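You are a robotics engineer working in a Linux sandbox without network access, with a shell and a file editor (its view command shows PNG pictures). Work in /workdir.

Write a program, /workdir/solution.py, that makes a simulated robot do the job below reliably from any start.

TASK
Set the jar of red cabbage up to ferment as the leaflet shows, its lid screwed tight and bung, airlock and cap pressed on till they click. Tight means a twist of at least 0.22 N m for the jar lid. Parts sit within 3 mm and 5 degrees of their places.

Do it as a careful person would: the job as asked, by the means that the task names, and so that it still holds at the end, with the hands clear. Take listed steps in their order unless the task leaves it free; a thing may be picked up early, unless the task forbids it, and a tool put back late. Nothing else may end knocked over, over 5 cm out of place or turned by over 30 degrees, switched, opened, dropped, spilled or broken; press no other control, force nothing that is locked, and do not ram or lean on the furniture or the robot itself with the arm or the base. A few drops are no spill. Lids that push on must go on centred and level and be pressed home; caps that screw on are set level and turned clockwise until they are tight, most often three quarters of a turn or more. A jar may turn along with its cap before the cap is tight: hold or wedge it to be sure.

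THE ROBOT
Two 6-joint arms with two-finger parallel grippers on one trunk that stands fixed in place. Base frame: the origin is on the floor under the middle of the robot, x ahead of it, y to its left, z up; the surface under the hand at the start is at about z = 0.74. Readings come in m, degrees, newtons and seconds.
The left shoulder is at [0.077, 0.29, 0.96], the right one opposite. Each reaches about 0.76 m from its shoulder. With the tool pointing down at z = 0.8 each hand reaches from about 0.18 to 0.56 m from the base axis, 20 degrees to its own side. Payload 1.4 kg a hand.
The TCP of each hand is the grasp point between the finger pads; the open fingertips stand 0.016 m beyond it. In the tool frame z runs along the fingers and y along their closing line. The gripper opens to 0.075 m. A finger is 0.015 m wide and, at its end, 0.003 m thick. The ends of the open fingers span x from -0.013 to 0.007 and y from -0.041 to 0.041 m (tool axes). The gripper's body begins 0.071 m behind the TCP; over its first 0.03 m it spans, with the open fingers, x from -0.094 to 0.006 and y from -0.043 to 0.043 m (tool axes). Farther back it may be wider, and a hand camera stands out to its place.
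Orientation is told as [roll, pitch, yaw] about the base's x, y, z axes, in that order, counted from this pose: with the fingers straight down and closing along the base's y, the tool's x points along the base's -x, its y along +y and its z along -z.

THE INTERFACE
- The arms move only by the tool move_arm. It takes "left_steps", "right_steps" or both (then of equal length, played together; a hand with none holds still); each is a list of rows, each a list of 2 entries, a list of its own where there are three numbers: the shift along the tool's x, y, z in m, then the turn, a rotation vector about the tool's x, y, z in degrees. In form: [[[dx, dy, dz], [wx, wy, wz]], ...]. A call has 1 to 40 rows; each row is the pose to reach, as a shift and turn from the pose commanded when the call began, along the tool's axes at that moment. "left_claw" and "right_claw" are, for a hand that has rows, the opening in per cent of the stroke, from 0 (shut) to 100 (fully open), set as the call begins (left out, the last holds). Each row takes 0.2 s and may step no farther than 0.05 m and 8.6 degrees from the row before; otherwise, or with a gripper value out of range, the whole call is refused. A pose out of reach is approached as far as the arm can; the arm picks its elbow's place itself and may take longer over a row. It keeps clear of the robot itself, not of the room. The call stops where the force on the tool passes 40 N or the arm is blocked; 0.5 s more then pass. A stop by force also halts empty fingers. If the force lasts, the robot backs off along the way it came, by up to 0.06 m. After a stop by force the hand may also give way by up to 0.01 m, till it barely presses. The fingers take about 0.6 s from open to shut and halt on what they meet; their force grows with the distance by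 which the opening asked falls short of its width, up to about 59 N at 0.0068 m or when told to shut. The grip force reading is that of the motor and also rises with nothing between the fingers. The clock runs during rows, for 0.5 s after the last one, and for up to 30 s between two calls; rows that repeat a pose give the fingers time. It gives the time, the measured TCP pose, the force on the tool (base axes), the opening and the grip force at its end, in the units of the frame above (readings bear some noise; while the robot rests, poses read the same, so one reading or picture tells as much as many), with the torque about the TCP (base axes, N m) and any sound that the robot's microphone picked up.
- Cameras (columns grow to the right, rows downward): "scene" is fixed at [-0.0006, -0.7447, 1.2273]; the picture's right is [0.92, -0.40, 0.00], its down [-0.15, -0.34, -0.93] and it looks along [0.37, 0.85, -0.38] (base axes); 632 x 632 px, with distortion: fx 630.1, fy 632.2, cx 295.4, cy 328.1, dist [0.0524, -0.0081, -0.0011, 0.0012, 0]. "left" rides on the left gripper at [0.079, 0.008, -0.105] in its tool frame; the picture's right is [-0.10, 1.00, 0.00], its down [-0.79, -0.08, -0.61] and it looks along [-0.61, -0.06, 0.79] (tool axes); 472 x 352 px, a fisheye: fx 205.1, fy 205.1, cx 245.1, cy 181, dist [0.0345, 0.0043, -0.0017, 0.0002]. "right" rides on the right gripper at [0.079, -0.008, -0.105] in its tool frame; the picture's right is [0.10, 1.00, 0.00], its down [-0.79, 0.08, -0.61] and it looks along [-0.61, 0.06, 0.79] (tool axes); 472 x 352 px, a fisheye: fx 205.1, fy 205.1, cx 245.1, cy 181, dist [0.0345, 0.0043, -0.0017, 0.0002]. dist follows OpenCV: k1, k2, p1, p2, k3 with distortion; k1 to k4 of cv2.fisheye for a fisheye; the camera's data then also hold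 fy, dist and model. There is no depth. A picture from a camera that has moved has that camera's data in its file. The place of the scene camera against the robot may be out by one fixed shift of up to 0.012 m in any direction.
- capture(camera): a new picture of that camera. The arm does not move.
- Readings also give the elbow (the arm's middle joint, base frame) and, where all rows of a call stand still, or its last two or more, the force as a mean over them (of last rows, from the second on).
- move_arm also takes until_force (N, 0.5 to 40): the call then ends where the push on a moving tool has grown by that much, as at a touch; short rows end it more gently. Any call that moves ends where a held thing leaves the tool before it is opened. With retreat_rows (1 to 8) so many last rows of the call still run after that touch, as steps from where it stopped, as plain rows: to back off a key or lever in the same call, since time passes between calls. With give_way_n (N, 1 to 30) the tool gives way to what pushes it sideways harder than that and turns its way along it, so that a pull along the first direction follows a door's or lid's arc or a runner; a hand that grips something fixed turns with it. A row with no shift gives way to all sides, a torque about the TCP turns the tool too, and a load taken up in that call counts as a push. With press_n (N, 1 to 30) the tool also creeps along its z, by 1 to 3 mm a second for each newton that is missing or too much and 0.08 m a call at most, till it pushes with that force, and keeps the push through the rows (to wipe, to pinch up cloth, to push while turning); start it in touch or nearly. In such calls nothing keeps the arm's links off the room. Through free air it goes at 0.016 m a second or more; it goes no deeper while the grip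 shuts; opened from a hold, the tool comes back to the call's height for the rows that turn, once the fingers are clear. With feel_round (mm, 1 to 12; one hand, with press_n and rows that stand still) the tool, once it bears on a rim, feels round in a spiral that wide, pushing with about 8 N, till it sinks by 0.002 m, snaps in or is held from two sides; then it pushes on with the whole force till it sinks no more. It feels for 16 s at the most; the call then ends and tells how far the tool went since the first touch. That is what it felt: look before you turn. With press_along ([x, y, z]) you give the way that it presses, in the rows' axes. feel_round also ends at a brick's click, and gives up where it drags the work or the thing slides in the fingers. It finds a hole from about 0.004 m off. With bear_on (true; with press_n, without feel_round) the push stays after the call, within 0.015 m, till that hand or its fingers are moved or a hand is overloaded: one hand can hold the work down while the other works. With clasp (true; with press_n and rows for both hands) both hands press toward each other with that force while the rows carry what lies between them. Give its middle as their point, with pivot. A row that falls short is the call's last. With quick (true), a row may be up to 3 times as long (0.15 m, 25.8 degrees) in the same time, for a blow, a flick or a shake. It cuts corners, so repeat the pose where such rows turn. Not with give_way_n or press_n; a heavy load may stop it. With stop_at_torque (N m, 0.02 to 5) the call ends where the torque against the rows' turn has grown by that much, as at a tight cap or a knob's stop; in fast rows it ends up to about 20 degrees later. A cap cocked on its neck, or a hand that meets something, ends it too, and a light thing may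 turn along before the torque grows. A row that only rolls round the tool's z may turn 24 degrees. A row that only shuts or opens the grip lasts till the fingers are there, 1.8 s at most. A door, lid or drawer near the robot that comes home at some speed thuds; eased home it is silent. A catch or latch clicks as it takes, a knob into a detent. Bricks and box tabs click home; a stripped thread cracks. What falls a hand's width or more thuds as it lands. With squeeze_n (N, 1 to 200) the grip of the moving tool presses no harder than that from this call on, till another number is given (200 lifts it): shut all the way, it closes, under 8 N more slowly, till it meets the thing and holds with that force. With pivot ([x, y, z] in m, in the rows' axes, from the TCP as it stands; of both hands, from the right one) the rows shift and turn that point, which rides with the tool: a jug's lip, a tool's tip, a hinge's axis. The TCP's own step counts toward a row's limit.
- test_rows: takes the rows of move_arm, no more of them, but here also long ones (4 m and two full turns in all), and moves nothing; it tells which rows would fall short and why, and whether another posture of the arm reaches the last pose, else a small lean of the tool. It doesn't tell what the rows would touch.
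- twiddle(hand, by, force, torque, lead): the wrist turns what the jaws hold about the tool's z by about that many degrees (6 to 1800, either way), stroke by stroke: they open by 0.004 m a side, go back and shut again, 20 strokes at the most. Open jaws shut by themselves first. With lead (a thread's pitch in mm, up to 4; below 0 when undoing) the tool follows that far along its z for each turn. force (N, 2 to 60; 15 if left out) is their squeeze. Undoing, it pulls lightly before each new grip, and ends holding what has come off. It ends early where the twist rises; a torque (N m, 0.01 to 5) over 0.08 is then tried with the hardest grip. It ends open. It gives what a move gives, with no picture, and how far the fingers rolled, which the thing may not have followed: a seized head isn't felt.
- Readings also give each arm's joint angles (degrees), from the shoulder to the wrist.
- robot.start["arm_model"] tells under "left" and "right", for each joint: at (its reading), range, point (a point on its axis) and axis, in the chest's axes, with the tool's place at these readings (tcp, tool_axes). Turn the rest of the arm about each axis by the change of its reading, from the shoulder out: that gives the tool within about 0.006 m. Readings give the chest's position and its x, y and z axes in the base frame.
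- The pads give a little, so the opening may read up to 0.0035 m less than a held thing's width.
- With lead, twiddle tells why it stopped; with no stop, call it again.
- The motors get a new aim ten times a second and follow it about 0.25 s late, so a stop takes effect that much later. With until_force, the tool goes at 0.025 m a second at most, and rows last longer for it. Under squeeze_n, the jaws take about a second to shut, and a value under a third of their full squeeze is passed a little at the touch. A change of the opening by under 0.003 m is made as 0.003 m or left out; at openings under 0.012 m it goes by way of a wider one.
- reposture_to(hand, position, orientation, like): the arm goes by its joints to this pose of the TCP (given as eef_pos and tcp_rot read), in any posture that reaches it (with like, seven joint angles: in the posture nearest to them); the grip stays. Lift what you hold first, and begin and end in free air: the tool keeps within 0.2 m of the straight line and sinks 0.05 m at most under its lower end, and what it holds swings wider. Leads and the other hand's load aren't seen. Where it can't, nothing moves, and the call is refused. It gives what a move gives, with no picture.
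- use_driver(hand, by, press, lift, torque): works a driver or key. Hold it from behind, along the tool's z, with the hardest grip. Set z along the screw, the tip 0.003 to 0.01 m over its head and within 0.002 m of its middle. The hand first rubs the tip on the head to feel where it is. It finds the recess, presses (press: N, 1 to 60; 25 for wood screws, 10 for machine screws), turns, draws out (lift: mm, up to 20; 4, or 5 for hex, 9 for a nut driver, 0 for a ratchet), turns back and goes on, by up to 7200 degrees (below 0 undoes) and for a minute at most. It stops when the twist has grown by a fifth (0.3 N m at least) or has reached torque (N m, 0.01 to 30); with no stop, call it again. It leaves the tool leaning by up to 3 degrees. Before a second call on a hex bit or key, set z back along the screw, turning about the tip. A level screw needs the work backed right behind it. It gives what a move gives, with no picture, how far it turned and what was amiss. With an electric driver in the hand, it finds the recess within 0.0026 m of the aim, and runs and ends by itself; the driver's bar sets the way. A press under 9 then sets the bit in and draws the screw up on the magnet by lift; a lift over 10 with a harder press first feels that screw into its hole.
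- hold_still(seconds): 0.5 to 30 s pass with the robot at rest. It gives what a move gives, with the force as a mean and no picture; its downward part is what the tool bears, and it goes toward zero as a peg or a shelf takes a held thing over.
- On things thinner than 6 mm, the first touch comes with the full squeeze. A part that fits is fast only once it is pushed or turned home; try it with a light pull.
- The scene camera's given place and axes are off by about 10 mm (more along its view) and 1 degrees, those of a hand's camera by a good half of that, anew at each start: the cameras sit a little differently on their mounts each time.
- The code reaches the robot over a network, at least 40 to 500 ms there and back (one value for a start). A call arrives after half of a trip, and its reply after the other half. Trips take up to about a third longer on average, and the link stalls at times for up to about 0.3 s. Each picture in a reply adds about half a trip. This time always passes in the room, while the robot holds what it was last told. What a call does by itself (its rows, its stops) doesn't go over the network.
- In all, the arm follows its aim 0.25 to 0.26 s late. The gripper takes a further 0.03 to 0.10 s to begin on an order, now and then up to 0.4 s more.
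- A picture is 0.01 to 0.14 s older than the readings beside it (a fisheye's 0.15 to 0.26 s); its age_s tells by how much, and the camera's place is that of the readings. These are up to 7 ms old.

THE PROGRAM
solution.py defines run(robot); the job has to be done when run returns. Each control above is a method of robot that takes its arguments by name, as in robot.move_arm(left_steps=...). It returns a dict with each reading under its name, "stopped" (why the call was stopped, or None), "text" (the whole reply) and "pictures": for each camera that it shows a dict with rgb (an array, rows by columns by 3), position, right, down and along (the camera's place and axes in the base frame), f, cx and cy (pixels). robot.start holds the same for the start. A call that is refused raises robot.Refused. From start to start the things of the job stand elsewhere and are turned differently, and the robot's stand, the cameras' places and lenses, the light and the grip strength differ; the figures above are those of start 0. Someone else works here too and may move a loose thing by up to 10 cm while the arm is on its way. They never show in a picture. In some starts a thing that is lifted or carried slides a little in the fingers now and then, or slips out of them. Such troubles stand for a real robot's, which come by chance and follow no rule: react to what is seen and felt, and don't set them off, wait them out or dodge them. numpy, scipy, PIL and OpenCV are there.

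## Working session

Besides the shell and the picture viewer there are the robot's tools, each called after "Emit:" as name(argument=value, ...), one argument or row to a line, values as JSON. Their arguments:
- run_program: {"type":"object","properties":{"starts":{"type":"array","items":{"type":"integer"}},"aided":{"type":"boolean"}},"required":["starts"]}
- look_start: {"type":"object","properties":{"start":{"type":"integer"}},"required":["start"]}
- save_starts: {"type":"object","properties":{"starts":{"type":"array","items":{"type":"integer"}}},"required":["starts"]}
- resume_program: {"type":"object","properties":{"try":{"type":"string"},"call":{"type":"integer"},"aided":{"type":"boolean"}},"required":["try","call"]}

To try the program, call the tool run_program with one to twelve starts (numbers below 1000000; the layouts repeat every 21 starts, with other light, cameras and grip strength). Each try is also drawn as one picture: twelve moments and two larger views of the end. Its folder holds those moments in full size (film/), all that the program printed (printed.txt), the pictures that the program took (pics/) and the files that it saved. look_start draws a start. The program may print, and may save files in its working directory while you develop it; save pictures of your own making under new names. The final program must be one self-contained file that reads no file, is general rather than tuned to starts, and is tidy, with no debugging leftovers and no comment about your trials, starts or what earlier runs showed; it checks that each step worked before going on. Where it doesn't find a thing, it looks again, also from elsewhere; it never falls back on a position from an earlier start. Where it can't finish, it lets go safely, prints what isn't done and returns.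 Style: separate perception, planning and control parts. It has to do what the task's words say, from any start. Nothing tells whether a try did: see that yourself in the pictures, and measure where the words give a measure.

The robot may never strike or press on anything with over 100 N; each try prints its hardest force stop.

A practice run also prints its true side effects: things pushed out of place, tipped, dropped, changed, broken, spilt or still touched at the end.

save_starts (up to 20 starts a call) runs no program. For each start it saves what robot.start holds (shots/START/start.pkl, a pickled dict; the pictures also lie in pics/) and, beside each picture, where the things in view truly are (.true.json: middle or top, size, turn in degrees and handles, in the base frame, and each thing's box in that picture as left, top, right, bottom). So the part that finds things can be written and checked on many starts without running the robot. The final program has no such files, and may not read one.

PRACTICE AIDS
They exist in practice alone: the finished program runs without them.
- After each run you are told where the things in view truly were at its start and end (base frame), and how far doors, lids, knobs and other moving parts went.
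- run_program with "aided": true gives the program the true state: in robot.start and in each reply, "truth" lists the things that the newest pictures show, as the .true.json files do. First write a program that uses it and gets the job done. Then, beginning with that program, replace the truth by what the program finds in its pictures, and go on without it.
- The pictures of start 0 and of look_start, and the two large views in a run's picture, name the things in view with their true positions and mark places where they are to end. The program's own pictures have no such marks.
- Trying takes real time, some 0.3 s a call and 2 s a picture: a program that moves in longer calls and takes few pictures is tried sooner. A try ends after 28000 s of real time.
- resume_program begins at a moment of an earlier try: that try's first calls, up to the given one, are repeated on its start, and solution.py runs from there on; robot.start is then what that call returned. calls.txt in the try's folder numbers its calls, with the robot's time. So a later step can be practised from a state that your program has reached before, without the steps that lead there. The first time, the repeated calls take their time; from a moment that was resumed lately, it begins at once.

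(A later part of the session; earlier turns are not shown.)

```bash
cd /workdir && cat src/30_planning.py src/40_control.py
```

```text
# =============================================================================
# Planning: clearances, grasps and paths
# =============================================================================

# Spheres in the tool (x, y, z, radius) that cover a finger, with y counted from its pad, and the hand.
FINGER_SPHERES = MM * np.array([
    (4, 1.5, 13, 3), (-3, 1.5, 13, 3), (3, 2.5, 3, 4), (-12, 2, 3, 4), (2, 4, -10, 5), (-10, 3, -10, 5),
    (-22, 2, -10, 5), (0, 7, -24, 8), (-15, 5, -24, 8), (-32, 3, -24, 8), (-3, 11, -40, 13),
    (-22, 8, -40, 12), (-42, 5, -38, 11), (-60, 4, -42, 11), (-80, 3, -48, 11), (-4, 13, -54, 16),
    (-30, 10, -54, 15), (-55, 6, -54, 13)])
HAND_SPHERES = MM * np.array(
    [(x, y, -76, 22) for x in (-10, -44, -78) for y in (-28, 0, 28)]
    + [(-44, 0, z, 38) for z in (-105, -140, -175)]
    + [(88, -8, -117, 25), (88, 8, -117, 25), (55, 0, -125, 15), (20, 0, -125, 15)])
LINK_RADII = MM * np.array([50, 50, 55, 55, 50, 50, 50, 50, 45, 45])

BEAM = (np.array([-0.10, -0.485, 0.83]), np.array([0.16, 0.485, 0.90]))
NECK_RADIUS, JAR_HEIGHT = 0.043, 0.15
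TRANSIT_GAP = 0.02

# The point of the tool that is put on a thing's axis.
GRASP_POINT = np.array([0.001, 0.0, 0.008])

# How a thing is gripped: height of the grasp, width there, squeeze (N).
Grip = namedtuple("Grip", "height width squeeze")
GRIPS = {
    "grid": Grip(0.036, 0.011, 25), "weight": Grip(0.0135, 0.054, 30),
    "lid": Grip(0.029, 0.046, 40), "bung": Grip(0.0275, 0.028, 25),
    "airlock": Grip(0.055, 0.034, 25), "float": Grip(0.033, 0.022, 15),
    "cap": Grip(0.0135, 0.042, 20),
}

HEADINGS = np.arange(-180, 180, 10) * DEG
TILTS = np.arange(-140, 141, 5) * DEG
ROLLS = np.array([0, -10, 10, -18, 18, -24, 24, -28, 28, -32, 32]) * DEG


def open_width(kind, T):
    return GRIPS[kind].width + 2 * (0.005 if is_lying(T) else 0.008)


def hand_on(kind, heading, tilt):
    """Pose of the tool, in a thing's own axes, that grips it with this heading and tilt."""
    R = hand_rotation(heading, tilt)
    return pose(R, UP * GRIPS[kind].height - R @ GRASP_POINT)


def robot_spheres(world, side, q, opening, load=np.zeros((0, 4))):
    """Centres and radii of spheres that cover an arm, its hand and what that holds."""
    finger = FINGER_SPHERES + [0, opening / 2, 0, 0]
    spheres = np.vstack([finger, finger * [1, -1, 1, 1], HAND_SPHERES, load])
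    tool = world.tool(side, q)
    hand = spheres[:, :3] @ np.swapaxes(tool[..., :3, :3], -1, -2) + tool[..., None, :3, 3]
    _, points, axes = arm_chain(side, q + world.joint_errors(side, q))
    _, shoulder, elbow, wrist, palm, _ = np.moveaxis(points + world.errors[side][10:13], -2, 0)
    links = ([shoulder + share * (elbow - shoulder) for share in (0.5, 0.75, 1)]
             + [elbow + share * (wrist - elbow) for share in (0.25, 0.5, 0.75, 1)]
             + [(wrist + palm) / 2, palm, palm + 0.062 * axes[..., 4, :]])
    return np.concatenate([hand, np.stack(links, -2)], -2), np.r_[spheres[:, 3], LINK_RADII]


def load_spheres(kind, T):
    """Small spheres on the rims of a thing at pose T."""
    points = np.vstack([rim_points(radius, z, 10)[0] for radius, bottom, top in SHAPES[kind] for z in (bottom, top)])
    return np.c_[carry(T, points), np.full(len(points), 1 * MM)]


def ring_distance(points, inner, outer, bottom, top):
    radius = np.hypot(points[..., 0], points[..., 1])
    across = np.maximum(inner - radius, radius - outer)
    along = np.maximum(bottom - points[..., 2], points[..., 2] - top)
    return np.hypot(np.maximum(across, 0), np.maximum(along, 0)) + np.minimum(np.maximum(across, along), 0)


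def solid_rings(kind):
    if kind == "jar":
        return [(NECK_RADIUS, radius_of("jar"), 0.0, JAR_HEIGHT), (-1, NECK_RADIUS, 0.0, height_of("cabbage"))]
    if kind == "stand":
        return [(-1, 0.042, 0.0, height_of("stand"))]
    return [(-1, radius, bottom, top) for radius, bottom, top in SHAPES[kind]]


class Room:
    """What one arm has to keep clear of. moved gives things other poses; None takes them away."""

    def __init__(self, world, side, opening, q=None, moved=None, laden=True):
        self.world, self.side, self.opening, self.margin = world, side, opening, 0.0
        poses = {name: thing.pose for name, thing in world.things.items() if thing.holder is None}
        poses.update(moved or {})
        self.solids = [(inverse(T), solid_rings(world.things[name].kind))
                       for name, T in poses.items() if T is not None]
        self.load = np.vstack([np.zeros((0, 4))] + [load_spheres(thing.kind, thing.pose)
                              for thing in world.things.values() if laden and thing.holder == side])
        other = other_side(side)
        self.other_arm = robot_spheres(world, other, PARKED[other] if q is None else q[other], STROKE)

    def solid_gaps(self, points):
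        """The distance of each point from the nearest thing that stands on the table."""
        gaps = [np.full(points.shape[:-1], 1.0)]
        for back, rings in self.solids:
            local = carry(back, points)
            gaps += [ring_distance(local, *ring) for ring in rings]
        if self.world.leaflet is not None:
            x, y, z = np.moveaxis(carry(inverse(self.world.leaflet), points), -1, 0)
            gaps.append(np.max([(LEAFLET_LEAN * z - x) / np.hypot(1, LEAFLET_LEAN), x - 0.2,
                                np.abs(y) - LEAFLET_WIDTH / 2, z - LEAFLET_HEIGHT], 0) - 0.012)
        return np.min(gaps, 0)

    def clearance(self, q):
        """The least gap between the arm and the room for each row of joint readings."""
        centres, radii = robot_spheres(self.world, self.side, np.atleast_2d(q), self.opening, self.load)
        gaps = [centres[..., 2] - TABLE_Z, length(centres - np.clip(centres, *BEAM)), self.solid_gaps(centres)]
        gaps += [ring_distance(centres - base, -1, 0.06, -0.07, 0.03) for base in ARM_BASE.values()]
        gap = (np.min(gaps, 0) - radii).min(-1)
        others, other_radii = self.other_arm
        near = length(centres - others.mean(0)).min(-1) < 0.45
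        apart = length(centres[near][:, ::2, None] - others[::2]) - radii[::2, None] - other_radii[::2]
        gap[near] = np.minimum(gap[near], apart.min((1, 2), initial=1) - 0.03)
        return gap - self.margin

    def strain(self, T, lifts=(0.0,)):
        """How awkward each tool pose is, also when raised by each lift; infinite if it can't be had."""
        flat = T.reshape(-1, 4, 4)
        cost = np.zeros(len(flat))
        for lift in lifts:
            rows = np.flatnonzero(np.isfinite(cost))
            q = self.world.joints_for(self.side, shifted(flat[rows], lift * UP))
            slack, gap = joint_room(q), np.zeros(len(rows))
            if (slack > 0).any():
                gap[slack > 0] = self.clearance(q[slack > 0])
            each = (np.exp(-np.maximum(slack, 0) / (5 * DEG)) + np.exp(-np.maximum(gap, 0) / (2 * MM))
                    + 0.15 * q[:, 4] ** 2 + 0.04 * q[:, 5] ** 2)
            cost[rows] = np.where(gap > 0, np.maximum(cost[rows], each), np.inf)
        return cost.reshape(T.shape[:-2])


def grasp_options(kind, T):
    """Tool poses that grip a thing at T, one row for each of the TILTS.

    A lying thing may also be taken from somewhat aside, with less depth to stay clear of the table.
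    """
    if not is_lying(T):
        return T @ hand_on(kind, HEADINGS, TILTS[:, None])
    rolls = np.r_[ROLLS, ROLLS]
    headings = heading_of(T[2, :2]) + rolls + np.repeat([0, np.pi], len(ROLLS))
    return T @ hand_on(kind, headings, TILTS[:, None]) @ pose(p=np.outer(-0.007 * np.abs(rolls), UP))


def pick_lift(kind, T):
    """How far over its grasp the hand stops to look at a thing."""
    return 0.035 + (height_of(kind) - GRIPS[kind].height if is_upright(T) else radius_of(kind))


def pick_strains(world, side, name, T):
    """For each of the TILTS, the easiest way to pick a thing from T or put it there, and its strain."""
    kind = world.things[name].kind
    options = grasp_options(kind, T)
    lift = pick_lift(kind, T)
    room = Room(world, side, open_width(kind, T), moved={name: T}, laden=False)
    strain = room.strain(options, (0, lift / 3, lift)) + 4 * options[..., 2, 1] ** 2
    best = strain.argmin(1)
    return options[np.arange(len(best)), best], strain.min(1)


def place_strains(world, side, name, seat, lifts):
    """For each of the TILTS, the strain of bringing a thing to its seat with the best heading."""
    kind = world.things[name].kind
    room = Room(world, side, GRIPS[kind].width + 2 * RELEASE_PLAY, moved={name: None}, laden=False)
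    return room.strain(grasp_options(kind, seat), lifts).min(1) + 0.25 * np.minimum(np.abs(TILTS), 1.2) ** 2


RELEASE_PLAY, KNOB_OPENING = 0.003, 0.062
Pick = namedtuple("Pick", "side hand relay")


def plan_pick(world, name, seat, lifts, sides=SIDES):
    """How to pick a thing up so that it can go to its seat, if need be by way of a place on the table."""
    here = world.things[name].pose
    picks = {side: pick_strains(world, side, name, here) for side in sides}
    places = {side: place_strains(world, side, name, seat, lifts) for side in SIDES}
    best, plan = np.inf, None
    for side, (hands, strain) in picks.items():
        total = strain + places[side]
        if total.min() < best:
            best, plan = total.min(), Pick(side, hands[total.argmin()], None)
    if best < RELAY_STRAIN or not any(np.isfinite(strain).any() for _, strain in picks.values()):
        return plan
    for spot in relay_spots(world, name):
        there = {side: pick_strains(world, side, name, spot)[1] for side in SIDES}
        onward = min((there[side] + places[side]).min() for side in SIDES)
        for side, (hands, strain) in picks.items():
            first = strain + there[side] + 0.25 * np.minimum(np.abs(TILTS), 1.2) ** 2
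            if 0.3 * first.min() + onward + RELAY_COST < best:
                best, plan = 0.3 * first.min() + onward + RELAY_COST, Pick(side, hands[first.argmin()], spot)
    return plan


RELAY_STRAIN, RELAY_COST = 1.8, 0.6


def footprint(kind):
    return 0.07 if kind == "jar" else 0.05 if kind == "stand" else np.hypot(radius_of(kind), height_of(kind) / 2)


def elbow_room(world, name, places):
    """The gap that a thing would leave to its nearest neighbour at each place."""
    gaps = [length(places - middle_of(thing.kind, thing.pose)[:2]) - footprint(thing.kind)
            for other, thing in world.things.items() if other != name and thing.holder is None]
    return np.min(gaps, 0) - footprint(world.things[name].kind)


def free_places(world, name):
    """Places on the table's middle, the roomiest first, where a thing can be put down for a while."""
    top = cv2.morphologyEx(world.free_table.astype(np.uint8), cv2.MORPH_CLOSE, np.ones((15, 15), np.uint8))
    cells = np.dstack([MAP_X, MAP_Y])
    room = np.minimum(cv2.distanceTransform(top, cv2.DIST_L2, 5) * MAP_STEP - 0.06, elbow_room(world, name, cells))
    room[(MAP_X < 0.24) | (MAP_X > 0.56) | (np.abs(MAP_Y) > 0.4)] = 0
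    places = []
    while len(places) < 10 and room.max() > 0.015:
        places.append(cells[np.unravel_index(room.argmax(), room.shape)])
        room[length(cells - places[-1]) < 0.07] = 0
    return places


def relay_spots(world, name):
    thing = world.things[name]
    for place in free_places(world, name):
        if not is_lying(thing.pose):
            yield pose(thing.pose[:3, :3], np.r_[place, thing.pose[2, 3]])
        else:
            for base in ARM_BASE.values():
                for turn in (-0.7, 0, 0.7):
                    yield lying(thing.kind, place, heading_of(place - base[:2]) + turn)


FINGERTIP = np.array([0.001, 0.0, 0.016])
Drag = namedtuple("Drag", "side hand shift")


def drag_point(kind, T, direction):
    """A point on a thing's upper side, towards the direction in which it is to be pulled."""
    if not is_upright(T):
        return np.r_[middle_of(kind, T)[:2], 2 * middle_of(kind, T)[2] - TABLE_Z]
    radius, _, top = max(SHAPES[kind])
    return T[:3, 3] + UP * top + (0.75 if kind == "lid" else 0.55) * radius * direction


def drag_headings(T, pull):
    """Directions in which a thing can be dragged: about that of the pull, or lying, along its axis."""
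    if is_lying(T):
        return heading_of(T[:3, 2]) + np.array([-15, 0, 15, 165, 180, 195]) * DEG
    return pull + np.arange(-60, 61, 20) * DEG


def plan_drag(world, name):
    """How the shut fingertips can pull a thing over the table to where it is easier to grip."""
    thing = world.things[name]
    middle = middle_of(thing.kind, thing.pose)
    side = min(SIDES, key=lambda side: length(middle - ARM_BASE[side]))
    heading = heading_of(middle - ARM_BASE[side])
    room = Room(world, side, 0.0, moved={name: None})
    turn, tilt, roll = np.meshgrid(np.arange(-15, 16, 15), np.arange(15, 76, 3), np.arange(-115, 116, 10))
    R = (hand_rotation(heading + turn * DEG, tilt * DEG) @ rot_z(roll * DEG)).reshape(-1, 3, 3)
    body = load_spheres(thing.kind, thing.pose)[:, :3]
    best, plan = np.inf, None
    for direction in rot_z(drag_headings(thing.pose, heading + np.pi))[..., 0]:
        hands = pose(R, drag_point(thing.kind, thing.pose, direction) + 5 * MM * UP - R @ FINGERTIP)
        strain = room.strain(hands, (0, 0.03))
        for shift in np.outer(np.arange(0.015, 0.1, 0.015), direction):
            strain = np.maximum(strain, room.strain(shifted(hands, shift)))
            if room.solid_gaps(body + shift).min() < min(room.solid_gaps(body).min() - 3 * MM, 0.008):
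                break
            grip = pick_strains(world, side, name, shifted(thing.pose, shift))[1].min()
            cost = strain.min() + min(grip, 5) + 20 * length(middle + shift - ARM_BASE[side])
            if cost < best:
                best, plan = cost, Drag(side, shifted(hands[strain.argmin()], -5 * MM * UP), shift)
    return plan


def plan_place(room, in_hand, seat, lifts):
    """The easiest tool pose that puts a held thing on its seat, turned any way about its axis."""
    spins = np.arange(-180, 180, 2 if is_lying(seat) else 5) * DEG
    options = seat @ pose(rot_z(spins)) @ inverse(in_hand)
    strain = room.strain(options, lifts) + 3 * np.abs(options[:, 2, 1])
    return options[strain.argmin()] if np.isfinite(strain.min()) else None


def plan_press(world, name):
    """The arm and the tool pose that grip a fitted part as steeply as can be, to press on it hard."""
    options = [(strain + 3 * tilt ** 2, side, hand) for side in SIDES
               for tilt, hand, strain in zip(TILTS, *pick_strains(world, side, name, world.things[name].pose))]
    cost, side, hand = min(options, key=lambda option: option[0])
    return Pick(side, hand, None) if np.isfinite(cost) else None


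Stroke = namedtuple("Stroke", "side tilt first last")


def plan_stroke(world, lid):
    """A long, easy clockwise stroke on the knob of the lid at this pose, from a first to a last heading."""
    best, plan = 0.0, None
    tilts = np.arange(0, 66, 5) * DEG
    for side in SIDES:
        headings = heading_of(outward(side, lid)) + np.arange(-90, 91, 5) * DEG
        room = Room(world, side, KNOB_OPENING, moved={"lid": lid})
        for tilt, row in zip(tilts, room.strain(lid @ hand_on("lid", headings, tilts[:, None]), (0, 0.016))):
            for count in range(4, 26):
                worst = np.lib.stride_tricks.sliding_window_view(row, count + 1).max(1)
                merit = count / (1 + worst.min() + tilt ** 2) ** 2
                if merit > best:
                    best, plan = merit, Stroke(side, tilt, headings[worst.argmin() + count], headings[worst.argmin()])
    return plan


def plan_view(room, point, across, below):
    """A tool pose from which the hand's camera sees a point from close by, at right angles to across.

    The picture is also to show the jar's near side, down to so far below the point.
    """
    distance, heading, dip, bearing = np.meshgrid((0.17, 0.21, 0.26, 0.32, 0.4), HEADINGS,
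                                                  np.array([5, 20, 35]) * DEG, np.array([10, 22, 34]) * DEG)
    sight = hand_rotation(heading, np.pi / 2 - dip)[..., 2]
    R = hand_rotation(heading, np.pi / 2 - dip - bearing)
    options = pose(R, point - distance[..., None] * sight - R @ room.world.mounts[room.side][:3, 3])
    lowest_dip = np.arctan2(distance * np.sin(dip) + below, distance * np.cos(dip) - radius_of("jar"))
    room.margin = 0.03
    cost = (room.strain(options) + 6 * distance + 2 * (dip - 20 * DEG) ** 2 + 2 * np.cos(heading - across) ** 2
            + (lowest_dip - dip - bearing > 6 * DEG))
    return options.reshape(-1, 4, 4)[cost.argmin()] if np.isfinite(cost.min()) else None


def joint_line(start, goal, step):
    count = max(1, int(np.ceil(np.abs(goal - start).max() / step)))
    return start + np.outer(np.arange(1, count + 1) / count, goal - start)


def plan_path(room, start, goal):
    """Corners of a clear path in joint space, the goal included; None if none is found."""
    ends = np.array([start, goal])
    end_gaps, end_tools = room.clearance(ends), room.world.tool(room.side, ends)

    def is_clear(a, b):
        q = joint_line(a, b, 1.5 * DEG)
        away = length(forward(room.side, q)[:, None, :3, 3] - forward(room.side, ends)[:, :3, 3])
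        needed = np.minimum((end_gaps - 2 * MM + 0.15 * away).min(1), TRANSIT_GAP)
        return np.all(room.clearance(q) > needed)

    if is_clear(start, goal):
        return [goal]
    random = np.random.default_rng(0)
    raised = [room.world.joints_for(room.side, shifted(end_tools, UP * lift)) for lift in (0.03, 0.06, 0.12, 0.2)]
    for count, scatter in ((150, 0.15), (400, 0.4)):
        between = start + random.uniform(-0.1, 1.1, (count, 1)) * (goal - start)
        nodes = np.vstack(raised + [between + random.normal(0, scatter, (count, 6))])
        nodes = nodes[joint_room(nodes) > 0]
        nodes = np.vstack([ends, nodes[room.clearance(nodes) > TRANSIT_GAP]])
        costs = length((nodes[:, None] - nodes) * [1.5, 1.5, 1.2, 0.8, 0.6, 0.3]) + 0.1
        checked = set()
        for _ in range(300):
            previous = dijkstra(costs, indices=1, return_predecessors=True)[1]
            if previous[0] < 0:
                break
            route = [0]
            while route[-1] != 1:
                route.append(previous[route[-1]])
            for a, b in set(zip(route, route[1:])) - checked:
                checked.add((a, b))
                if not is_clear(nodes[a], nodes[b]):
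                    costs[a, b] = costs[b, a] = 0
            if all(costs[a, b] for a, b in zip(route, route[1:])):
                return list(nodes[route[1:]])
    return None


# =============================================================================
# Control: moving, gripping and looking
# =============================================================================


class Trouble(Exception):
    """Something did not go as planned; the step may be tried anew."""


def read_pose(reply, side):
    R = Rotation.from_euler("xyz", reply[side + "_tcp_rot"], degrees=True).as_matrix()
    return pose(R @ FINGERS_DOWN, reply[side + "_eef_pos"])


def as_row(T):
    return [T[:3, 3].tolist(), (rot_vector(T[:3, :3]) / DEG).tolist()]


STILL = as_row(np.eye(4))

# How far each joint gives under a torque (rad per N m): in its motor, which is read, and beyond it.
MOTOR_GIVE = np.array([0.1, 0.1, 0.1, 4.0, 4.0, 5.0]) * DEG
LINK_GIVE = np.array([0.04, 0.05, 0.18, 0.4, 0.8, 0.5]) * DEG

# The arm counts as blocked once its command leads it by 0.1 m. A push that leans a little outward
# bends the wrist less, so that more force is to be had within that lead.
LONGEST_LEAD = 0.093
PRESS_LEAN = 0.12


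class Rig:
    """The robot's arms and cameras. The tool poses that it takes and gives are true ones, as estimated."""

    def __init__(self, robot, world):
        self.robot, self.world = robot, world
        self.opening = dict.fromkeys(SIDES, STROKE)
        self.white, self.sounds = {}, ""
        self._note(robot.start)
        self.aim = dict(self.read)
        self.given_mounts = {side: inverse(self.read[side]) @ View(robot.start["pictures"][side]).given_pose
                             for side in SIDES}

    def _note(self, reply):
        self.reply = reply
        self.sounds += str(reply.get("heard") or "")
        self.read = {side: read_pose(reply, side) for side in SIDES}
        self.q = {side: solve_joints(side, self.read[side]) for side in SIDES}

    def tool(self, side):
        return self.world.tool(side, self.q[side])

    def pose_of(self, name):
        return self.world.pose_of(name, self.q)

    def width(self, side):
        return self.reply[side + "_grip_width"]

    def force(self, side):
        return np.array(self.reply.get(side + "_mean force", self.reply[side + "_force"]))

    def room(self, side, **options):
        return Room(self.world, side, max(self.opening[side], self.width(side)), self.q, **options)

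    def moment_of(self, pictures):
        views = {}
        for camera, picture in pictures.items():
            view = views[camera] = View(picture)
            if camera in SIDES:
                self.read[camera] = view.given_pose @ inverse(self.given_mounts[camera])
                self.q[camera] = solve_joints(camera, self.read[camera])
            white = view.table_colour()
            if white is not None:
                self.white[camera] = white
            view.balance(self.white.get(camera, np.array([200.0, 190.0, 165.0])))
        return Moment(dict(self.q), views)

    def capture(self, *cameras):
        return self.moment_of({camera: self.robot.capture(camera=camera)["pictures"][camera] for camera in cameras})

    def command(self, side, rows, opening=None, **options):
        """One call of move_arm."""
        if opening is not None:
            self.opening[side] = opening
            options[side + "_claw"] = float(np.clip(100 * opening / STROKE, 0, 100))
        try:
            self._note(self.robot.move_arm(**{side + "_steps": rows}, **options))
        except self.robot.Refused as refusal:
            raise Trouble(f"a move of the {side} arm was refused: {refusal}") from refusal
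        if self.reply["stopped"]:
            self.aim[side] = self.read[side]
            raise Trouble(f"the {side} arm was stopped: {self.reply['stopped']}")

    def lead(self, side, path, rest=2, opening=None):
        """Command rows of joint readings and rest at the last one, even if a load holds the arm back."""
        tools = forward(side, np.array(list(path) + [path[-1]] * rest))
        for chunk in np.array_split(tools, -(-len(tools) // 40)):
            self.command(side, [as_row(T) for T in inverse(self.aim[side]) @ chunk], opening)
            self.aim[side], opening = chunk[-1], None

    def way_to(self, side, goal):
        return list(joint_line(solve_joints(side, self.aim[side]), goal, 3 * DEG))

    def relax(self, side):
        """Stop pushing on anything."""
        self.lead(side, self.way_to(side, self.q[side]))

    def follow(self, side, path, **options):
        """Run through rows of joint readings in free air. Later moves make up for how the arm trails."""
        self.lead(side, path, **options)
        lag = twist_between(self.aim[side], self.read[side])
        self.aim[side] = nudged(self.aim[side], lag / 2 if length(lag[:3]) < 8 * MM else lag)
        if length(lag[:3]) > 0.03:
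            raise Trouble(f"the {side} arm didn't get where it should")

    def line(self, side, goal, step=0.012, **options):
        """Move the tool straight to a pose."""
        start = self.tool(side)
        twist = twist_between(start, goal)
        count = int(max(length(twist[:3]) / step, length(twist[3:]) / (3 * DEG))) + 1
        poses = np.array([nudged(start, twist * (i + 1) / count) for i in range(count)])
        self.follow(side, self.world.joints_for(side, poses), **options)

    def settle(self, side, goal, tolerance=0.6 * MM, point=GRASP_POINT):
        """Move to a pose close by, and again while friction leaves a point of the tool off sideways."""
        for _ in range(5):
            self.line(side, goal)
            if length((carry(self.tool(side), point) - carry(goal, point))[:2]) < tolerance:
                break

    def travel(self, side, goal, opening=None):
        """Go to joint readings by a way that is clear of the room."""
        room = self.room(side)
        room.opening = max(room.opening, opening or 0)
        corners = plan_path(room, self.q[side], goal)
        if corners is None:
            raise Trouble(f"no clear way for the {side} arm")
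        path = [self.q[side]]
        for corner in corners:
            tools = forward(side, joint_line(path[-1], corner, 1 * DEG))
            steps = np.array([twist_between(a, b) for a, b in zip(tools, tools[1:])] + [np.zeros(6)])
            fastest = max(length(steps[:, :3]).max() / 0.035, length(steps[:, 3:]).max() / (7 * DEG), 1 / 6)
            path += list(joint_line(path[-1], corner, 1 * DEG / fastest)) + [corner]
        self.follow(side, path[1:], opening=opening)

    def go(self, side, T, opening=None):
        self.travel(side, self.world.joints_for(side, T), opening)

    def park(self, side):
        if np.abs(self.q[side] - PARKED[side]).max() > 2 * DEG:
            self.travel(side, PARKED[side])

    def loaded_joints(self, side, T, point, force):
        """Joints to command so that a point of the tool at T exerts a force."""
        q = self.world.joints_for(side, T)
        return q + (MOTOR_GIVE + LINK_GIVE) * load_torques(side, q, point, force)

    def press(self, side, point, most, travel):
        """Push a point of the tool down, ever harder, till something snaps home.

        The soft joints are led ahead by what they will give. Ends unloaded; returns the force reached.
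        """
        start, idle = self.tool(side), self.force(side)
        way = PRESS_LEAN * outward(side, start) - UP
        torques = load_torques(side, self.q[side], point, way)
        give = load_torques(side, self.q[side], point, -UP) @ ((MOTOR_GIVE + LINK_GIVE) * torques)
        sunk, force, felt, trim = 0.0, 0.0, np.zeros(3), np.zeros(3)
        while not self.snapped() and felt[2] < most and force < most + 8 and sunk < travel:
            force += min(2.5, (3 * MM if force < 2 else 6 * MM) / max(give, 1e-4))
            goal = self.loaded_joints(side, shifted(start, -sunk * UP), point, force * way + trim)
            if length((forward(side, goal) - self.read[side])[:3, 3]) > LONGEST_LEAD:
                break
            self.lead(side, self.way_to(side, goal))
            felt = self.force(side) - idle
            bent = LINK_GIVE * torques * np.clip(felt[2], 0, force)
            depth = (carry(start, point) - carry(self.world.tool(side, self.q[side] - bent), point))[2]
            force, sunk = max(force - (depth - sunk) / max(give, 5e-4), 0), depth
            aside = felt + felt[2] * way
            if felt[2] > 3 and length(aside) > 1:
                trim = np.clip(trim + 0.4 * (aside - unit(aside)), -6, 6)
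        self.lead(side, self.way_to(side, self.world.joints_for(side, shifted(start, -sunk * UP))))
        return felt[2]

    def snapped(self):
        return "snap" in self.sounds or "click" in self.sounds

    def shut(self, side, squeeze):
        self.command(side, [STILL] * 3, 0.0, squeeze_n=squeeze)
        return self.width(side)

    def open(self, side, opening):
        self.command(side, [STILL] * 2, opening)
```

```bash
cd /workdir && cat dev/harness.py dev/full.py dev/res.py dev/build.py
```

```text
# ---------------------------------------------------------------- dev harness
import pickle as _pk, sys as _sys, traceback as _tb, time as _time
np.set_printoptions(precision=1,suppress=True,linewidth=200)
_NM={'pickle weight':'weight','jar lid':'lid','rubber bung':'bung','airlock float':'float','airlock cap':'cap','pickling jar':'jar','pressing grid':'grid','airlock':'airlock','airlock stand':'stand','leaflet':'leaflet'}
class Spy:
    def __init__(s,robot):
        s._r=robot;s.start=robot.start;s.Refused=robot.Refused;s.n=0;s.log=[('start',{},robot.start)];s.f=open('trace.txt','w');s.truth=robot.start.get('truth');s.looks=[];s.events=[]
    def say(s,*a):
        print(*a,file=s.f,flush=True)
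    def __getattr__(s,name):
        fn=getattr(s._r,name)
        def call(**kw):
            r=fn(**kw);s.n+=1;s.log.append((name,kw,r));s.truth=r.get('truth',s.truth)
            if name=='capture': s.say('#%d capture %s'%(s.n,kw['camera']));return r
            sd='left' if 'left_steps' in kw or kw.get('hand')=='left' else 'right'
            rows=kw.get(sd+'_steps');o={k:(np.round(v,2).tolist() if not isinstance(v,str) else v) for k,v in kw.items() if not k.endswith('_steps')}
            extra={k:v for k,v in r.items() if not k.startswith(('left','right','chest')) and k not in('t','text','pictures','truth','stopped')}
            s.say('#%d t%.0f %s %s n%d d%s %s -> p%s F%s M%s w%.1f g%.0f %s %s'%(s.n,r['t'],name[:4],sd[0],len(rows or []),np.array(rows[-1][0])*1000 if rows else '',o or '',np.array(r[sd+'_eef_pos'])*1000,np.array(r.get(sd+'_mean force',r[sd+'_force'])),r[sd+'_ft_torque'],r[sd+'_grip_width']*1000,r[sd+'_grasp_force'],'STOP '+str(r['stopped']) if r['stopped'] else '',extra or ''))
            return r
        return call
    def close(s):
        _pk.dump(s.log,open('log.pkl','wb'));_pk.dump(s.looks,open('looks.pkl','wb'));_pk.dump(s.events,open('events.pkl','wb'))
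def state_of(job):
    w=job.world
    d={k:v for k,v in w.__dict__.items() if k!='things'}
    d['things']={n:dict(t.__dict__) for n,t in w.things.items()}
    return _pk.loads(_pk.dumps(dict(world=d,rig={k:v for k,v in job.rig.__dict__.items() if k in('opening','white','given_mounts')},job={k:v for k,v in job.__dict__.items() if k not in('world','rig','first','spy')})))
def world_from(d,w=None):
    w=w or World();w.__dict__.update(_pk.loads(_pk.dumps(d)));th=w.things;w.things={}
    for n,x in th.items():
        t=Thing(x['kind'],x['pose']);t.__dict__.update(x);w.things[n]=t
    return w
def checkpoint(job,tag):
    _pk.dump(state_of(job),open('state_%s.pkl'%tag,'wb'));job.spy.say('== checkpoint',tag,job.spy.n)
def restore(robot,path):
    st=_pk.load(open('/workdir/runs/'+path,'rb'));spy=Spy(robot)
    pics=_pk.load(open('/workdir/shots/0/start.pkl','rb'))['pictures']
    spy.start=dict(robot.start,pictures=pics)
    job=Job(spy);job.spy=spy;job.lost=set();world_from(st['world'],job.world);job.rig.__dict__.update(st['rig']);job.__dict__.update(st['job']);job.rig._note(robot.start);job.rig.aim=dict(job.rig.read)
    return job
def fresh(robot):
    spy=Spy(robot);job=Job(spy);job.spy=spy;return job
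def true_of(job,name):
    if not job.spy.truth or name not in job.world.things: return None
    k=job.world.things[name].kind;m=middle_of(k,job.rig.pose_of(name))
    c=[x for x in job.spy.truth if _NM.get(x['name'])==k]
    return min(c,key=lambda x:np.linalg.norm(np.array(x['centre'])-m)) if c else None
def compare(job,name,ref='jar'):
    a,b=true_of(job,name),true_of(job,ref)
    if a is None or b is None: return name+' no truth'
    T=job.rig.pose_of(name);est=(middle_of(job.world.things[name].kind,T)-job.rig.pose_of(ref)[:3,3])*1000
    tr=(np.array(a['centre'])-np.r_[b['centre'][:2],b['foot_top_z'][0]])*1000
    return '%s true%s tilt%s est%s tilt%.1f err%s'%(name,tr,a['tilt'],est,angle_between(T[:3,2],UP)/DEG,est-tr)
_DEPTH=[0]
def _wrap(name):
    fn=getattr(World,name)
    def f(self,*a,**k):
        job=_JOB[0]
        if job is not None and not _DEPTH[0]: job.spy.events.append((name,job.spy.n,_pk.loads(_pk.dumps((a,k)))))
        _DEPTH[0]+=1
        try: return fn(self,*a,**k)
        finally: _DEPTH[0]-=1
    setattr(World,name,f)
for _n in('put','loosen','grip','let_go','attach','slide','set_looks'): _wrap(_n)
_capture=Rig.capture
def _spy_capture(self,*c):
    m=_capture(self,*c);m.n=self.robot.n;m.white=dict(self.white);return m
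Rig.capture=_spy_capture
_observe=World.observe
def _spy_observe(self,moments,*a,**k):
    job=_JOB[0]
    if job is not None: job.spy.events.append(('observe',job.spy.n,[dict(n=getattr(m,'n',0),q=m.q,cams=list(m.views),white=getattr(m,'white',dict(job.rig.white))) for m in moments]))
    if job is None or len(moments)>1: return _observe(self,moments,*a,**k)
    before=state_of(job)['world'];r=_observe(self,moments,*a,**k);m=moments[0]
    job.spy.looks.append(dict(n=job.spy.n,q=m.q,cams=list(m.views),white=dict(job.rig.white),before=before,after=state_of(job)['world']))
    job.spy.say('   seen',' '.join('%s.%s:%d/%d'%(c[0],n.replace('weight ','w') if k!='cabbage' else 'cab',v[1],v[0]) for (c,n,k),v in m.counts.items() if v[0]>15))
    for n,t in self.things.items():
        if t.holder: job.spy.say('   held',compare(job,n),'inhand',carry(t.pose,UP*GRIPS[t.kind].height)*1000,'sd',self.doubt(n)[:3]*1000)
    if _sys._getframe(2).f_code.co_name=='check': job.spy.say('   check',compare(job,job.stack[-1]),m.shares(job.stack[-1]))
    return r
World.observe=_spy_observe
def _tell(cls,name):
    fn=getattr(cls,name)
    def f(self,*a,**k):
        if _JOB[0] is not None: _JOB[0].spy.say('--',name,*[x for x in a if isinstance(x,str)])
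        return fn(self,*a,**k)
    setattr(cls,name,f)
for _n in('scan','drag','put_down','press_again','grasp','bring','enter','press_home','screw_lid','recover'): _tell(Job,_n)
_tell(World,'refind_in_hand')
_JOB=[None]
def guarded(job,fn):
    _JOB[0]=job
    try: fn(job)
    except Trouble as t: print('GAVE UP',t);job.finish()
    except Exception: _tb.print_exc(limit=-3,file=_sys.stdout)
    finally: job.spy.close()

_print=print
def print(*a,**k):
    _print(*a,**k)
    if _JOB[0] is not None and 'file' not in k: _JOB[0].spy.say('!!',*a)
def steps(job):
    job.survey();job.spy.say('lost',job.lost);checkpoint(job,'survey')
    for name in PARTS:
        job.spy.say('=====',name)
        job.complete(name);job.spy.say('=====',compare(job,name));checkpoint(job,name.replace(' ',''))
    job.finish()
def run(robot): guarded(fresh(robot),steps)
def steps(job):
    for name in PARTS[PARTS.index(FROM):]:
        job.spy.say('=====',name)
        job.complete(name);job.spy.say('=====',compare(job,name));checkpoint(job,name.replace(' ',''))
    job.finish()
def run(robot): guarded(restore(robot,STATE),steps)
import glob,sys
def source(): return ''.join(open(f).read() for f in sorted(glob.glob('/workdir/src/*.py'))).rstrip()+'\n'
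if __name__=='__main__':
    s=source()
    open('/workdir/dev/sol.py','w').write(s)
    if len(sys.argv)>1 and sys.argv[1]=='final': open('/workdir/solution.py','w').write(s)
    elif len(sys.argv)>1: open('/workdir/solution.py','w').write(s+'\n\n'+open('/workdir/dev/harness.py').read()+''.join(open(f).read() for f in sys.argv[2:]))
```

Emit:
run_program(
  starts=[1,3,5,13],
  aided=true,
)

```text
start 1: the program ran to its end; ended at 670 s after 421 calls; force stops 0; side effects: none; picture: runs/021_start1/film.png
truly, at the start (base frame, m): pickling jar middle [0.519, 0.081, 0.815], turned 148.0 degrees; pressing grid middle [0.459, -0.084, 0.763], turned -57.0 degrees; pickle weight middle [0.677, -0.022, 0.748], turned 45.0 degrees; pickle weight middle [0.564, 0.232, 0.748], turned -61.0 degrees; airlock float middle [0.51, -0.193, 0.758], turned 45.0 degrees; jar lid middle [0.729, 0.321, 0.756], turned -73.0 degrees; rubber bung middle [0.274, -0.047, 0.755], turned 47.0 degrees; airlock middle [0.464, -0.254, 0.757], turned -158.0 degrees; airlock cap middle [0.285, -0.234, 0.748], turned -170.0 degrees; airlock stand middle [0.385, -0.216, 0.752], turned -135.0 degrees; leaflet middle [0.665, -0.274, 0.873], turned -136.0 degrees
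truly, at the end (base frame, m): pickling jar middle [0.518, 0.079, 0.815], turned 145.0 degrees; pressing grid middle [0.518, 0.079, 0.863], turned -46.0 degrees; pickle weight middle [0.517, 0.078, 0.852], turned 51.0 degrees; pickle weight middle [0.517, 0.079, 0.868], turned -79.0 degrees; airlock float middle [0.515, 0.079, 0.956], turned 44.0 degrees; jar lid middle [0.518, 0.079, 0.895], turned -116.0 degrees; rubber bung middle [0.518, 0.079, 0.912], turned 80.0 degrees; airlock middle [0.518, 0.079, 0.945], turned -80.0 degrees; airlock cap middle [0.518, 0.079, 0.98], turned -126.0 degrees; cactus middle [0.355, -0.679, 0.82], turned 179.0 degrees; airlock stand middle [0.385, -0.216, 0.752], turned -135.0 degrees

start 3: the program ran to its end; ended at 141 s after 79 calls; force stops 0; side effects: pj grid on the floor; picture: runs/021_start3/film.png
truly, at the start (base frame, m): pickling jar middle [0.618, 0.075, 0.815], turned -15.0 degrees; pressing grid middle [0.358, 0.093, 0.763], turned 58.0 degrees; pickle weight middle [0.444, 0.023, 0.748], turned 36.0 degrees; pickle weight middle [0.478, 0.196, 0.748], turned -151.0 degrees; airlock float middle [0.212, -0.263, 0.758], turned -147.0 degrees; jar lid middle [0.58, 0.297, 0.756], turned 28.0 degrees; rubber bung middle [0.5, -0.072, 0.755], turned -124.0 degrees; airlock middle [0.48, -0.275, 0.757], turned -25.0 degrees; airlock cap middle [0.342, -0.22, 0.748], turned -119.0 degrees; airlock stand middle [0.385, -0.145, 0.752], turned -135.0 degrees
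truly, at the end (base frame, m): pickling jar middle [0.618, 0.075, 0.815], turned -15.0 degrees; pickle weight middle [0.444, 0.023, 0.748], turned 36.0 degrees; pickle weight middle [0.478, 0.196, 0.748], turned -151.0 degrees; airlock float middle [0.212, -0.263, 0.758], turned -147.0 degrees; jar lid middle [0.58, 0.297, 0.756], turned 28.0 degrees; rubber bung middle [0.5, -0.072, 0.755], turned -124.0 degrees; airlock middle [0.48, -0.275, 0.757], turned -25.0 degrees; airlock cap middle [0.342, -0.22, 0.748], turned -119.0 degrees; cactus middle [0.355, -0.609, 0.82], turned 179.0 degrees
Fitting the grid: the left arm didn't get where it should.
Fitting the grid: the grid can't be brought there as it is held.
Fitting the grid: the grid can't be brought there as it is held.
Fitting the grid: the grid can't be brought there as it is held.
Fitting the grid: the grid can't be brought there as it is held.
GAVE UP the grid could not be fitted

start 5: the program ran to its end; ended at 213 s after 133 calls; force stops 0; side effects: pj weight is still touched; picture: runs/021_start5/film.png
truly, at the start (base frame, m): pickling jar middle [0.554, 0.067, 0.815], turned -150.0 degrees; pressing grid middle [0.43, 0.221, 0.763], turned -107.0 degrees; pickle weight middle [0.578, 0.206, 0.748], turned -27.0 degrees; pickle weight middle [0.395, 0.098, 0.748], turned -40.0 degrees; airlock float middle [0.456, -0.154, 0.758], turned -88.0 degrees; jar lid middle [0.526, 0.43, 0.756], turned -150.0 degrees; rubber bung middle [0.481, -0.315, 0.755], turned 139.0 degrees; airlock middle [0.629, -0.088, 0.757], turned -40.0 degrees; airlock cap middle [0.422, -0.018, 0.748], turned -106.0 degrees; airlock stand middle [0.575, -0.13, 0.752], turned -90.0 degrees
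truly, at the end (base frame, m): pickling jar middle [0.554, 0.067, 0.815], turned -150.0 degrees; pressing grid middle [0.554, 0.067, 0.863], turned -122.0 degrees; pickle weight middle [0.553, 0.068, 0.887], turned -42.0 degrees; pickle weight middle [0.554, 0.067, 0.852], turned -35.0 degrees; airlock float middle [0.456, -0.154, 0.758], turned -88.0 degrees; jar lid middle [0.526, 0.43, 0.756], turned -150.0 degrees; rubber bung middle [0.481, -0.315, 0.755], turned 139.0 degrees; airlock middle [0.629, -0.088, 0.757], turned -40.0 degrees; airlock cap middle [0.422, -0.018, 0.748], turned -106.0 degrees; airlock stand middle [0.575, -0.13, 0.752], turned -90.0 degrees; leaflet middle [0.835, -0.018, 0.873], turned -103.0 degrees
Fitting the grid: the jar isn't where it was.
Traceback (most recent call last):
  File "solution.py", line 1861, in lower
    q = self.world.joints_for(thing.holder, hands)
  File "solution.py", line 711, in joints_for
    T = shifted(nudged(T, -self.play[side]), -errors[10:13]) @ inverse(nudged(np.eye(4), errors[13:]))
                ~~~~~~^^^^^^^^^^^^^^^^^^^^^
  File "solution.py", line 124, in nudged
    return pose(rot(twist[3:]) @ T[..., :3, :3], T[..., :3, 3] + twist[:3])
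                                 ~^^^^^^^^^^^^^
IndexError: too many indices for array: array is 1-dimensional, but 2 were indexed

start 13: the program ran to its end; ended at 119 s after 64 calls; force stops 0; side effects: pj grid is still touched; picture: runs/021_start13/film.png
truly, at the start (base frame, m): pickling jar middle [0.38, 0.05, 0.815], turned 150.0 degrees; pressing grid middle [0.521, 0.168, 0.763], turned -156.0 degrees; pickle weight middle [0.785, 0.253, 0.748], turned 175.0 degrees; pickle weight middle [0.568, -0.007, 0.748], turned -146.0 degrees; airlock float middle [0.221, -0.223, 0.758], turned 164.0 degrees; jar lid middle [0.69, 0.066, 0.756], turned 172.0 degrees; rubber bung middle [0.341, -0.384, 0.755], turned -138.0 degrees; airlock middle [0.509, -0.184, 0.757], turned 152.0 degrees; airlock cap middle [0.472, -0.065, 0.748], turned 143.0 degrees; airlock stand middle [0.385, -0.216, 0.752], turned -135.0 degrees; leaflet middle [0.71, -0.254, 0.873], turned -145.0 degrees
truly, at the end (base frame, m): pickling jar middle [0.38, 0.05, 0.815], turned 150.0 degrees; pressing grid middle [0.324, 0.095, 0.972], turned 179.0 degrees; pickle weight middle [0.785, 0.253, 0.748], turned 175.0 degrees; pickle weight middle [0.568, -0.007, 0.748], turned -146.0 degrees; airlock float middle [0.221, -0.223, 0.758], turned 164.0 degrees; jar lid middle [0.69, 0.066, 0.756], turned 172.0 degrees; rubber bung middle [0.341, -0.384, 0.755], turned -138.0 degrees; airlock middle [0.509, -0.184, 0.757], turned 152.0 degrees; airlock cap middle [0.472, -0.065, 0.748], turned 143.0 degrees; cactus middle [0.354, -0.68, 0.82], turned 179.0 degrees; airlock stand middle [0.385, -0.216, 0.752], turned -135.0 degrees
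Fitting the grid: the jar isn't where it was.
Fitting the grid: the jar isn't where it was.
Fitting the grid: the jar isn't where it was.
Traceback (most recent call last):
  File "solution.py", line 1988, in fit
    self.find("jar")
    ~~~~~~~~~^^^^^^^
  File "solution.py", line 1664, in find
    self.world.observe(moments)
    ~~~~~~~~~~~~~~~~~~^^^^^^^^^
  File "solution.py", line 2132, in _spy_observe
    before=state_of(job)['world'];r=_observe(self,moments,*a,**k);m=moments[0]
                                                                    ~~~~~~~^^^
IndexError: list index out of range
```

```bash
cd /workdir && cut -c1-260 runs/021_start3/trace.txt | tail -90
```

```text
-- enter grid
#39 t77 move l n6 d[ 8.4  0.  12.9]  -> p[615.9  72.1 959.4] F[-0.6  0.1  0.2] M[0.04, 0.01, 0.04] w10.9 g23  
#40 t78 move l n3 d[-0.3 -0.3 -0.1]  -> p[616.   72.1 959.4] F[-1.   0.3  0.1] M[0.01, 0.03, 0.01] w10.9 g23  
#41 t79 move l n3 d[-0.3 -0.4 -0.1]  -> p[616.3  71.8 960.6] F[ 0.3 -0.4  0.1] M[0.03, 0.05, 0.02] w10.9 g22  
#42 capture left
#43 capture right
   seen l.cab:75/89 l.grid:21/237 r.cab:71/153 r.jar:49/86 r.grid:26/201 r.w1:63/63 r.w2:34/36 r.lid:95/99
   held grid true[ 13.  -6. 198.] tilt25 est[  1.5  -0.6 177.9] tilt0.1 err[-11.5   5.4 -20.1] inhand [22.1  0.1  7.5] sd [4.  0.4 4.1]
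-- refind_in_hand grid
   seen l.cab:60/67 l.grid:13/217 r.cab:61/143 r.jar:49/86 r.grid:12/215 r.w1:63/63 r.w2:35/36 r.lid:95/99
   held grid true[ 13.  -6. 198.] tilt25 est[ -4.2   2.1 162.9] tilt15.0 err[-17.2   8.1 -35.1] inhand [39.9  0.1  3.7] sd [4.  0.3 4. ]
#44 t83 move l n7 d[-15.2  -1.3  16.3]  -> p[634.5  62.8 970.4] F[-2.9  1.3 -0.9] M[0.0, 0.01, -0.01] w10.9 g22  
#45 t84 move l n3 d[0.3 0.1 0. ]  -> p[634.9  62.8 970.3] F[-2.2  0.9 -0.6] M[0.0, -0.01, 0.0] w10.9 g22  
#46 t85 move l n3 d[ 0.4 -0.  -0.1]  -> p[633.8  63.4 968.5] F[ 1.  -0.4 -0.3] M[-0.04, 0.0, -0.05] w10.9 g23  
#47 t86 move l n3 d[-0.7 -0.1 -0.1]  -> p[634.7  63.2 971. ] F[-1.3  0.6 -0.1] M[-0.02, 0.02, -0.02] w10.9 g23  
#48 t87 move l n3 d[ 0.6 -0.1  0.2]  -> p[634.4  63.3 970.3] F[ 0.7 -0.4 -0. ] M[-0.01, -0.02, -0.01] w10.9 g22  
#49 capture left
#50 capture right
   seen l.cab:37/51 l.grid:4/217 r.cab:68/147 r.jar:49/86 r.grid:25/207 r.w1:61/63 r.w2:35/37 r.lid:98/99
   held grid true[ 27. -11. 206.] tilt11 est[  0.9   1.1 177.3] tilt0.1 err[-26.1  12.1 -28.7] inhand [39.9  0.1  3.7] sd [4.  0.4 4. ]
-- refind_in_hand grid
   seen l.cab:63/81 l.grid:46/243 r.cab:68/147 r.jar:49/86 r.grid:2/213 r.w1:60/63 r.w2:35/37 r.lid:98/99
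   held grid true[ 27. -11. 206.] tilt11 est[  6.6  -1.7 192.7] tilt14.9 err[-20.4   9.3 -13.3] inhand [22.1  0.1  3. ] sd [4.  0.3 4. ]
#51 t90 move l n7 d[18.2  0.2 -7.6]  -> p[618.   69.5 956.2] F[ 2.  -0.9 -0.9] M[0.02, 0.01, -0.02] w10.9 g22  
#52 t92 move l n3 d[-1.5 -0.   0.2]  -> p[618.8  68.5 958.3] F[-0.8  0.4 -0.7] M[-0.01, -0.01, 0.05] w10.9 g23  
#53 capture left
#54 capture right
   seen l.cab:78/89 l.grid:9/243 r.cab:66/154 r.jar:49/86 r.grid:30/199 r.w1:63/63 r.w2:35/37 r.lid:98/99
   held grid true[ 16.  -8. 195.] tilt25 est[  0.4  -0.8 176.6] tilt0.3 err[-15.6   7.2 -18.4] inhand [22.1  0.1  3. ] sd [4.  0.4 4.1]
-- refind_in_hand grid
   seen l.cab:79/90 l.grid:41/196 r.cab:65/154 r.jar:49/86 r.grid:7/201 r.w1:63/63 r.w2:35/37 r.lid:98/99
   held grid true[ 16.  -8. 195.] tilt25 est[ 30.  -14.7 188.7] tilt21.7 err[14.  -6.7 -6.3] inhand [-1.2  0.1 34.4] sd [0.8 0.2 1. ]
#55 t98 move l n21 d[ 49.8   3.8 -28.7]  -> p[581.1  86.2 920.9] F[-0.1  0.2  0.3] M[-0.01, 0.0, 0.03] w10.9 g23  
#56 capture left
#57 capture right
   seen l.cab:36/93 l.grid:18/199 r.cab:52/147 r.jar:49/86 r.grid:15/213 r.w1:58/59 r.w2:35/38 r.lid:83/85
   held grid true[-16.   5. 164.] tilt47 est[  1.3  -1.9 163.8] tilt0.2 err[17.3 -6.9 -0.2] inhand [-1.2  0.1 34.4] sd [0.9 0.3 1.2]
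-- refind_in_hand grid
   seen l.cab:36/93 l.grid:13/198 r.cab:30/124 r.jar:49/86 r.grid:17/206 r.w1:58/59 r.w2:35/38 r.lid:83/85
   held grid true[-16.   5. 164.] tilt47 est[ 23.7 -12.  145.8] tilt14.8 err[ 39.7 -17.  -18.2] inhand [18.3  0.1 61.7] sd [4.  0.3 4. ]
#58 t100 move l n11 d[ 34.1   3.  -36. ]  -> p[573.8  90.  909.7] F[ 0.6 -0.5  0.5] M[0.03, 0.05, 0.03] w10.9 g22  
!! Fitting the grid: the left arm didn't get where it should.
-- recover
#59 t102 move l n3 d[-0.  0.  0.]  -> p[573.8  90.  909.6] F[ 0.1 -0.2  0.2] M[0.01, 0.03, -0.01] w10.9 g22  
#60 t104 move l n7 d[-49.8  -3.1   7.7]  -> p[573.3  90.4 958.7] F[ 0.5 -0.5 -0.9] M[0.03, 0.0, 0.02] w10.9 g23  
#61 t105 move r n3 d[ 1.  -0.2  0.1]  -> p[500.  -56.2 977.6] F[0.6 0.4 0.5] M[0.0, 0.0, 0.0] w74.9 g0  
-- bring grid
!! Fitting the grid: the grid can't be brought there as it is held.
-- recover
#62 t106 move l n3 d[ 0.6  0.1 -0.5]  -> p[573.3  90.4 958.8] F[ 0.2 -0.2 -0.9] M[0.0, 0.01, 0.0] w10.9 g22  
#63 t108 move l n7 d[-50.   -3.1   7.7]  -> p[ 573.2   91.1 1009. ] F[ 0.5 -0.5 -1.1] M[0.0, -0.02, 0.04] w10.9 g22  
#64 t109 move r n3 d[0.6 0.  0.5]  -> p[499.9 -56.2 977.4] F[0.5 0.  0.1] M[-0.03, -0.01, -0.02] w74.9 g0  
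-- bring grid
!! Fitting the grid: the grid can't be brought there as it is held.
-- recover
#65 t110 move l n3 d[ 0.1  0.3 -0.3]  -> p[ 573.2   91.2 1009.2] F[ 0.4  0.1 -1.2] M[0.01, 0.01, -0.04] w10.9 g23  
#66 t111 move r n3 d[ 0.1 -0.   0.1]  -> p[499.9 -56.2 977.4] F[ 0.2 -0.1  0.5] M[-0.02, 0.01, 0.03] w74.9 g0  
-- bring grid
!! Fitting the grid: the grid can't be brought there as it is held.
-- recover
#67 t112 move l n3 d[-0.1  0.1 -0. ]  -> p[ 573.1   91.9 1010.4] F[ 0.1  0.  -0.5] M[-0.02, 0.01, 0.0] w10.9 g23  
#68 t114 move r n3 d[ 0.  0. -0.]  -> p[499.9 -56.2 977.3] F[ 0.2 -0.   0. ] M[0.01, 0.0, 0.0] w74.9 g0  
-- bring grid
!! Fitting the grid: the grid can't be brought there as it is held.
-- recover
#69 t115 move l n3 d[-1.3  0.5 -0.2]  -> p[ 573.1   92.1 1011.2] F[ 0.6 -0.3 -1.2] M[0.01, -0.01, 0.03] w10.9 g22  
#70 t116 move r n3 d[ 0.1 -0.   0.1]  -> p[500.3 -56.6 977.4] F[-1.4 -0.5 -0.6] M[0.04, -0.02, -0.02] w74.9 g0  
!! GAVE UP the grid could not be fitted
-- put_down grid
-- put_down grid
-- put_down grid
-- put_down grid
-- put_down grid
-- put_down grid
-- put_down grid
#71 t122 move l n24 d[  93.7  -79.4 -266.6]  -> p[310.4 115.5 884.3] F[ 0.7 -0.3 -0.2] M[0.03, -0.01, 0.03] w10.9 g23  
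#72 capture left
   seen l.cab:91/159 l.jar:52/81 l.grid:0/198 l.w1:91/91 l.w2:81/81 l.lid:33/35 l.bung:46/48 l.float:34/36
   held grid true[-305.   48.  124.] tilt28 est[-306.3   57.8   80.8] tilt90.0 err[ -1.3   9.8 -43.2] inhand [18.3  0.1 61.7] sd [4.5 0.9 4.9]
-- refind_in_hand grid
   seen l.cab:90/159 l.jar:52/81 l.grid:174/203 l.w1:91/91 l.w2:81/81 l.lid:34/35 l.bung:46/48 l.float:34/36
   held grid true[-305.   48.  124.] tilt28 est[-303.7   47.6  107.3] tilt78.9 err[  1.3  -0.4 -16.7] inhand [-0.  -0.4 36.9] sd [0.5 0.2 1. ]
#73 t126 move l n8 d[22.9 -0.9 60.4]  -> p[308.5 119.4 819.5] F[-0.1  0.7  0.1] M[0.0, 0.0, 0.01] w10.9 g24  
#74 t127 move l n3 d[ 0.5 -0.6  6.1]  -> p[308.5 118.3 814.2] F[-0.1 -0.   0.4] M[0.01, 0.0, -0.04] w10.9 g23  
#75 t128 move l n2 d[0. 0. 0.] {'left_claw': 22.67} -> p[308.5 118.8 813.5] F[0.1 0.  0.1] M[0.0, 0.02, -0.01] w16.8 g0  {'heard': 'thud'}
#76 t130 move l n9 d[ -8.9   1.9 -74.6]  -> p[308.7 118.5 887.9] F[ 0.1 -0.1 -0.6] M[0.0, 0.01, 0.01] w16.8 g0  
#77 capture left
   seen l.cab:79/155 l.jar:49/81 l.grid:0/202 l.w1:85/85 l.w2:80/80 l.lid:63/64 l.bung:31/33 l.float:25/26 l.cap:0/16
#78 t135 move l n21 d[ 360.7   55.3 -214.2]  -> p[ 222.7  494.1 1062.4] F[-0.1  0.3 -0.4] M[0.0, -0.02, 0.02] w16.8 g0  
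#79 t141 move r n24 d[ 301.4  -49.4 -427.6]  -> p[ 227.7 -497.  1060.7] F[-0.4 -0.1 -0.1] M[-0.01, -0.01, 0.01] w74.9 g0  
```

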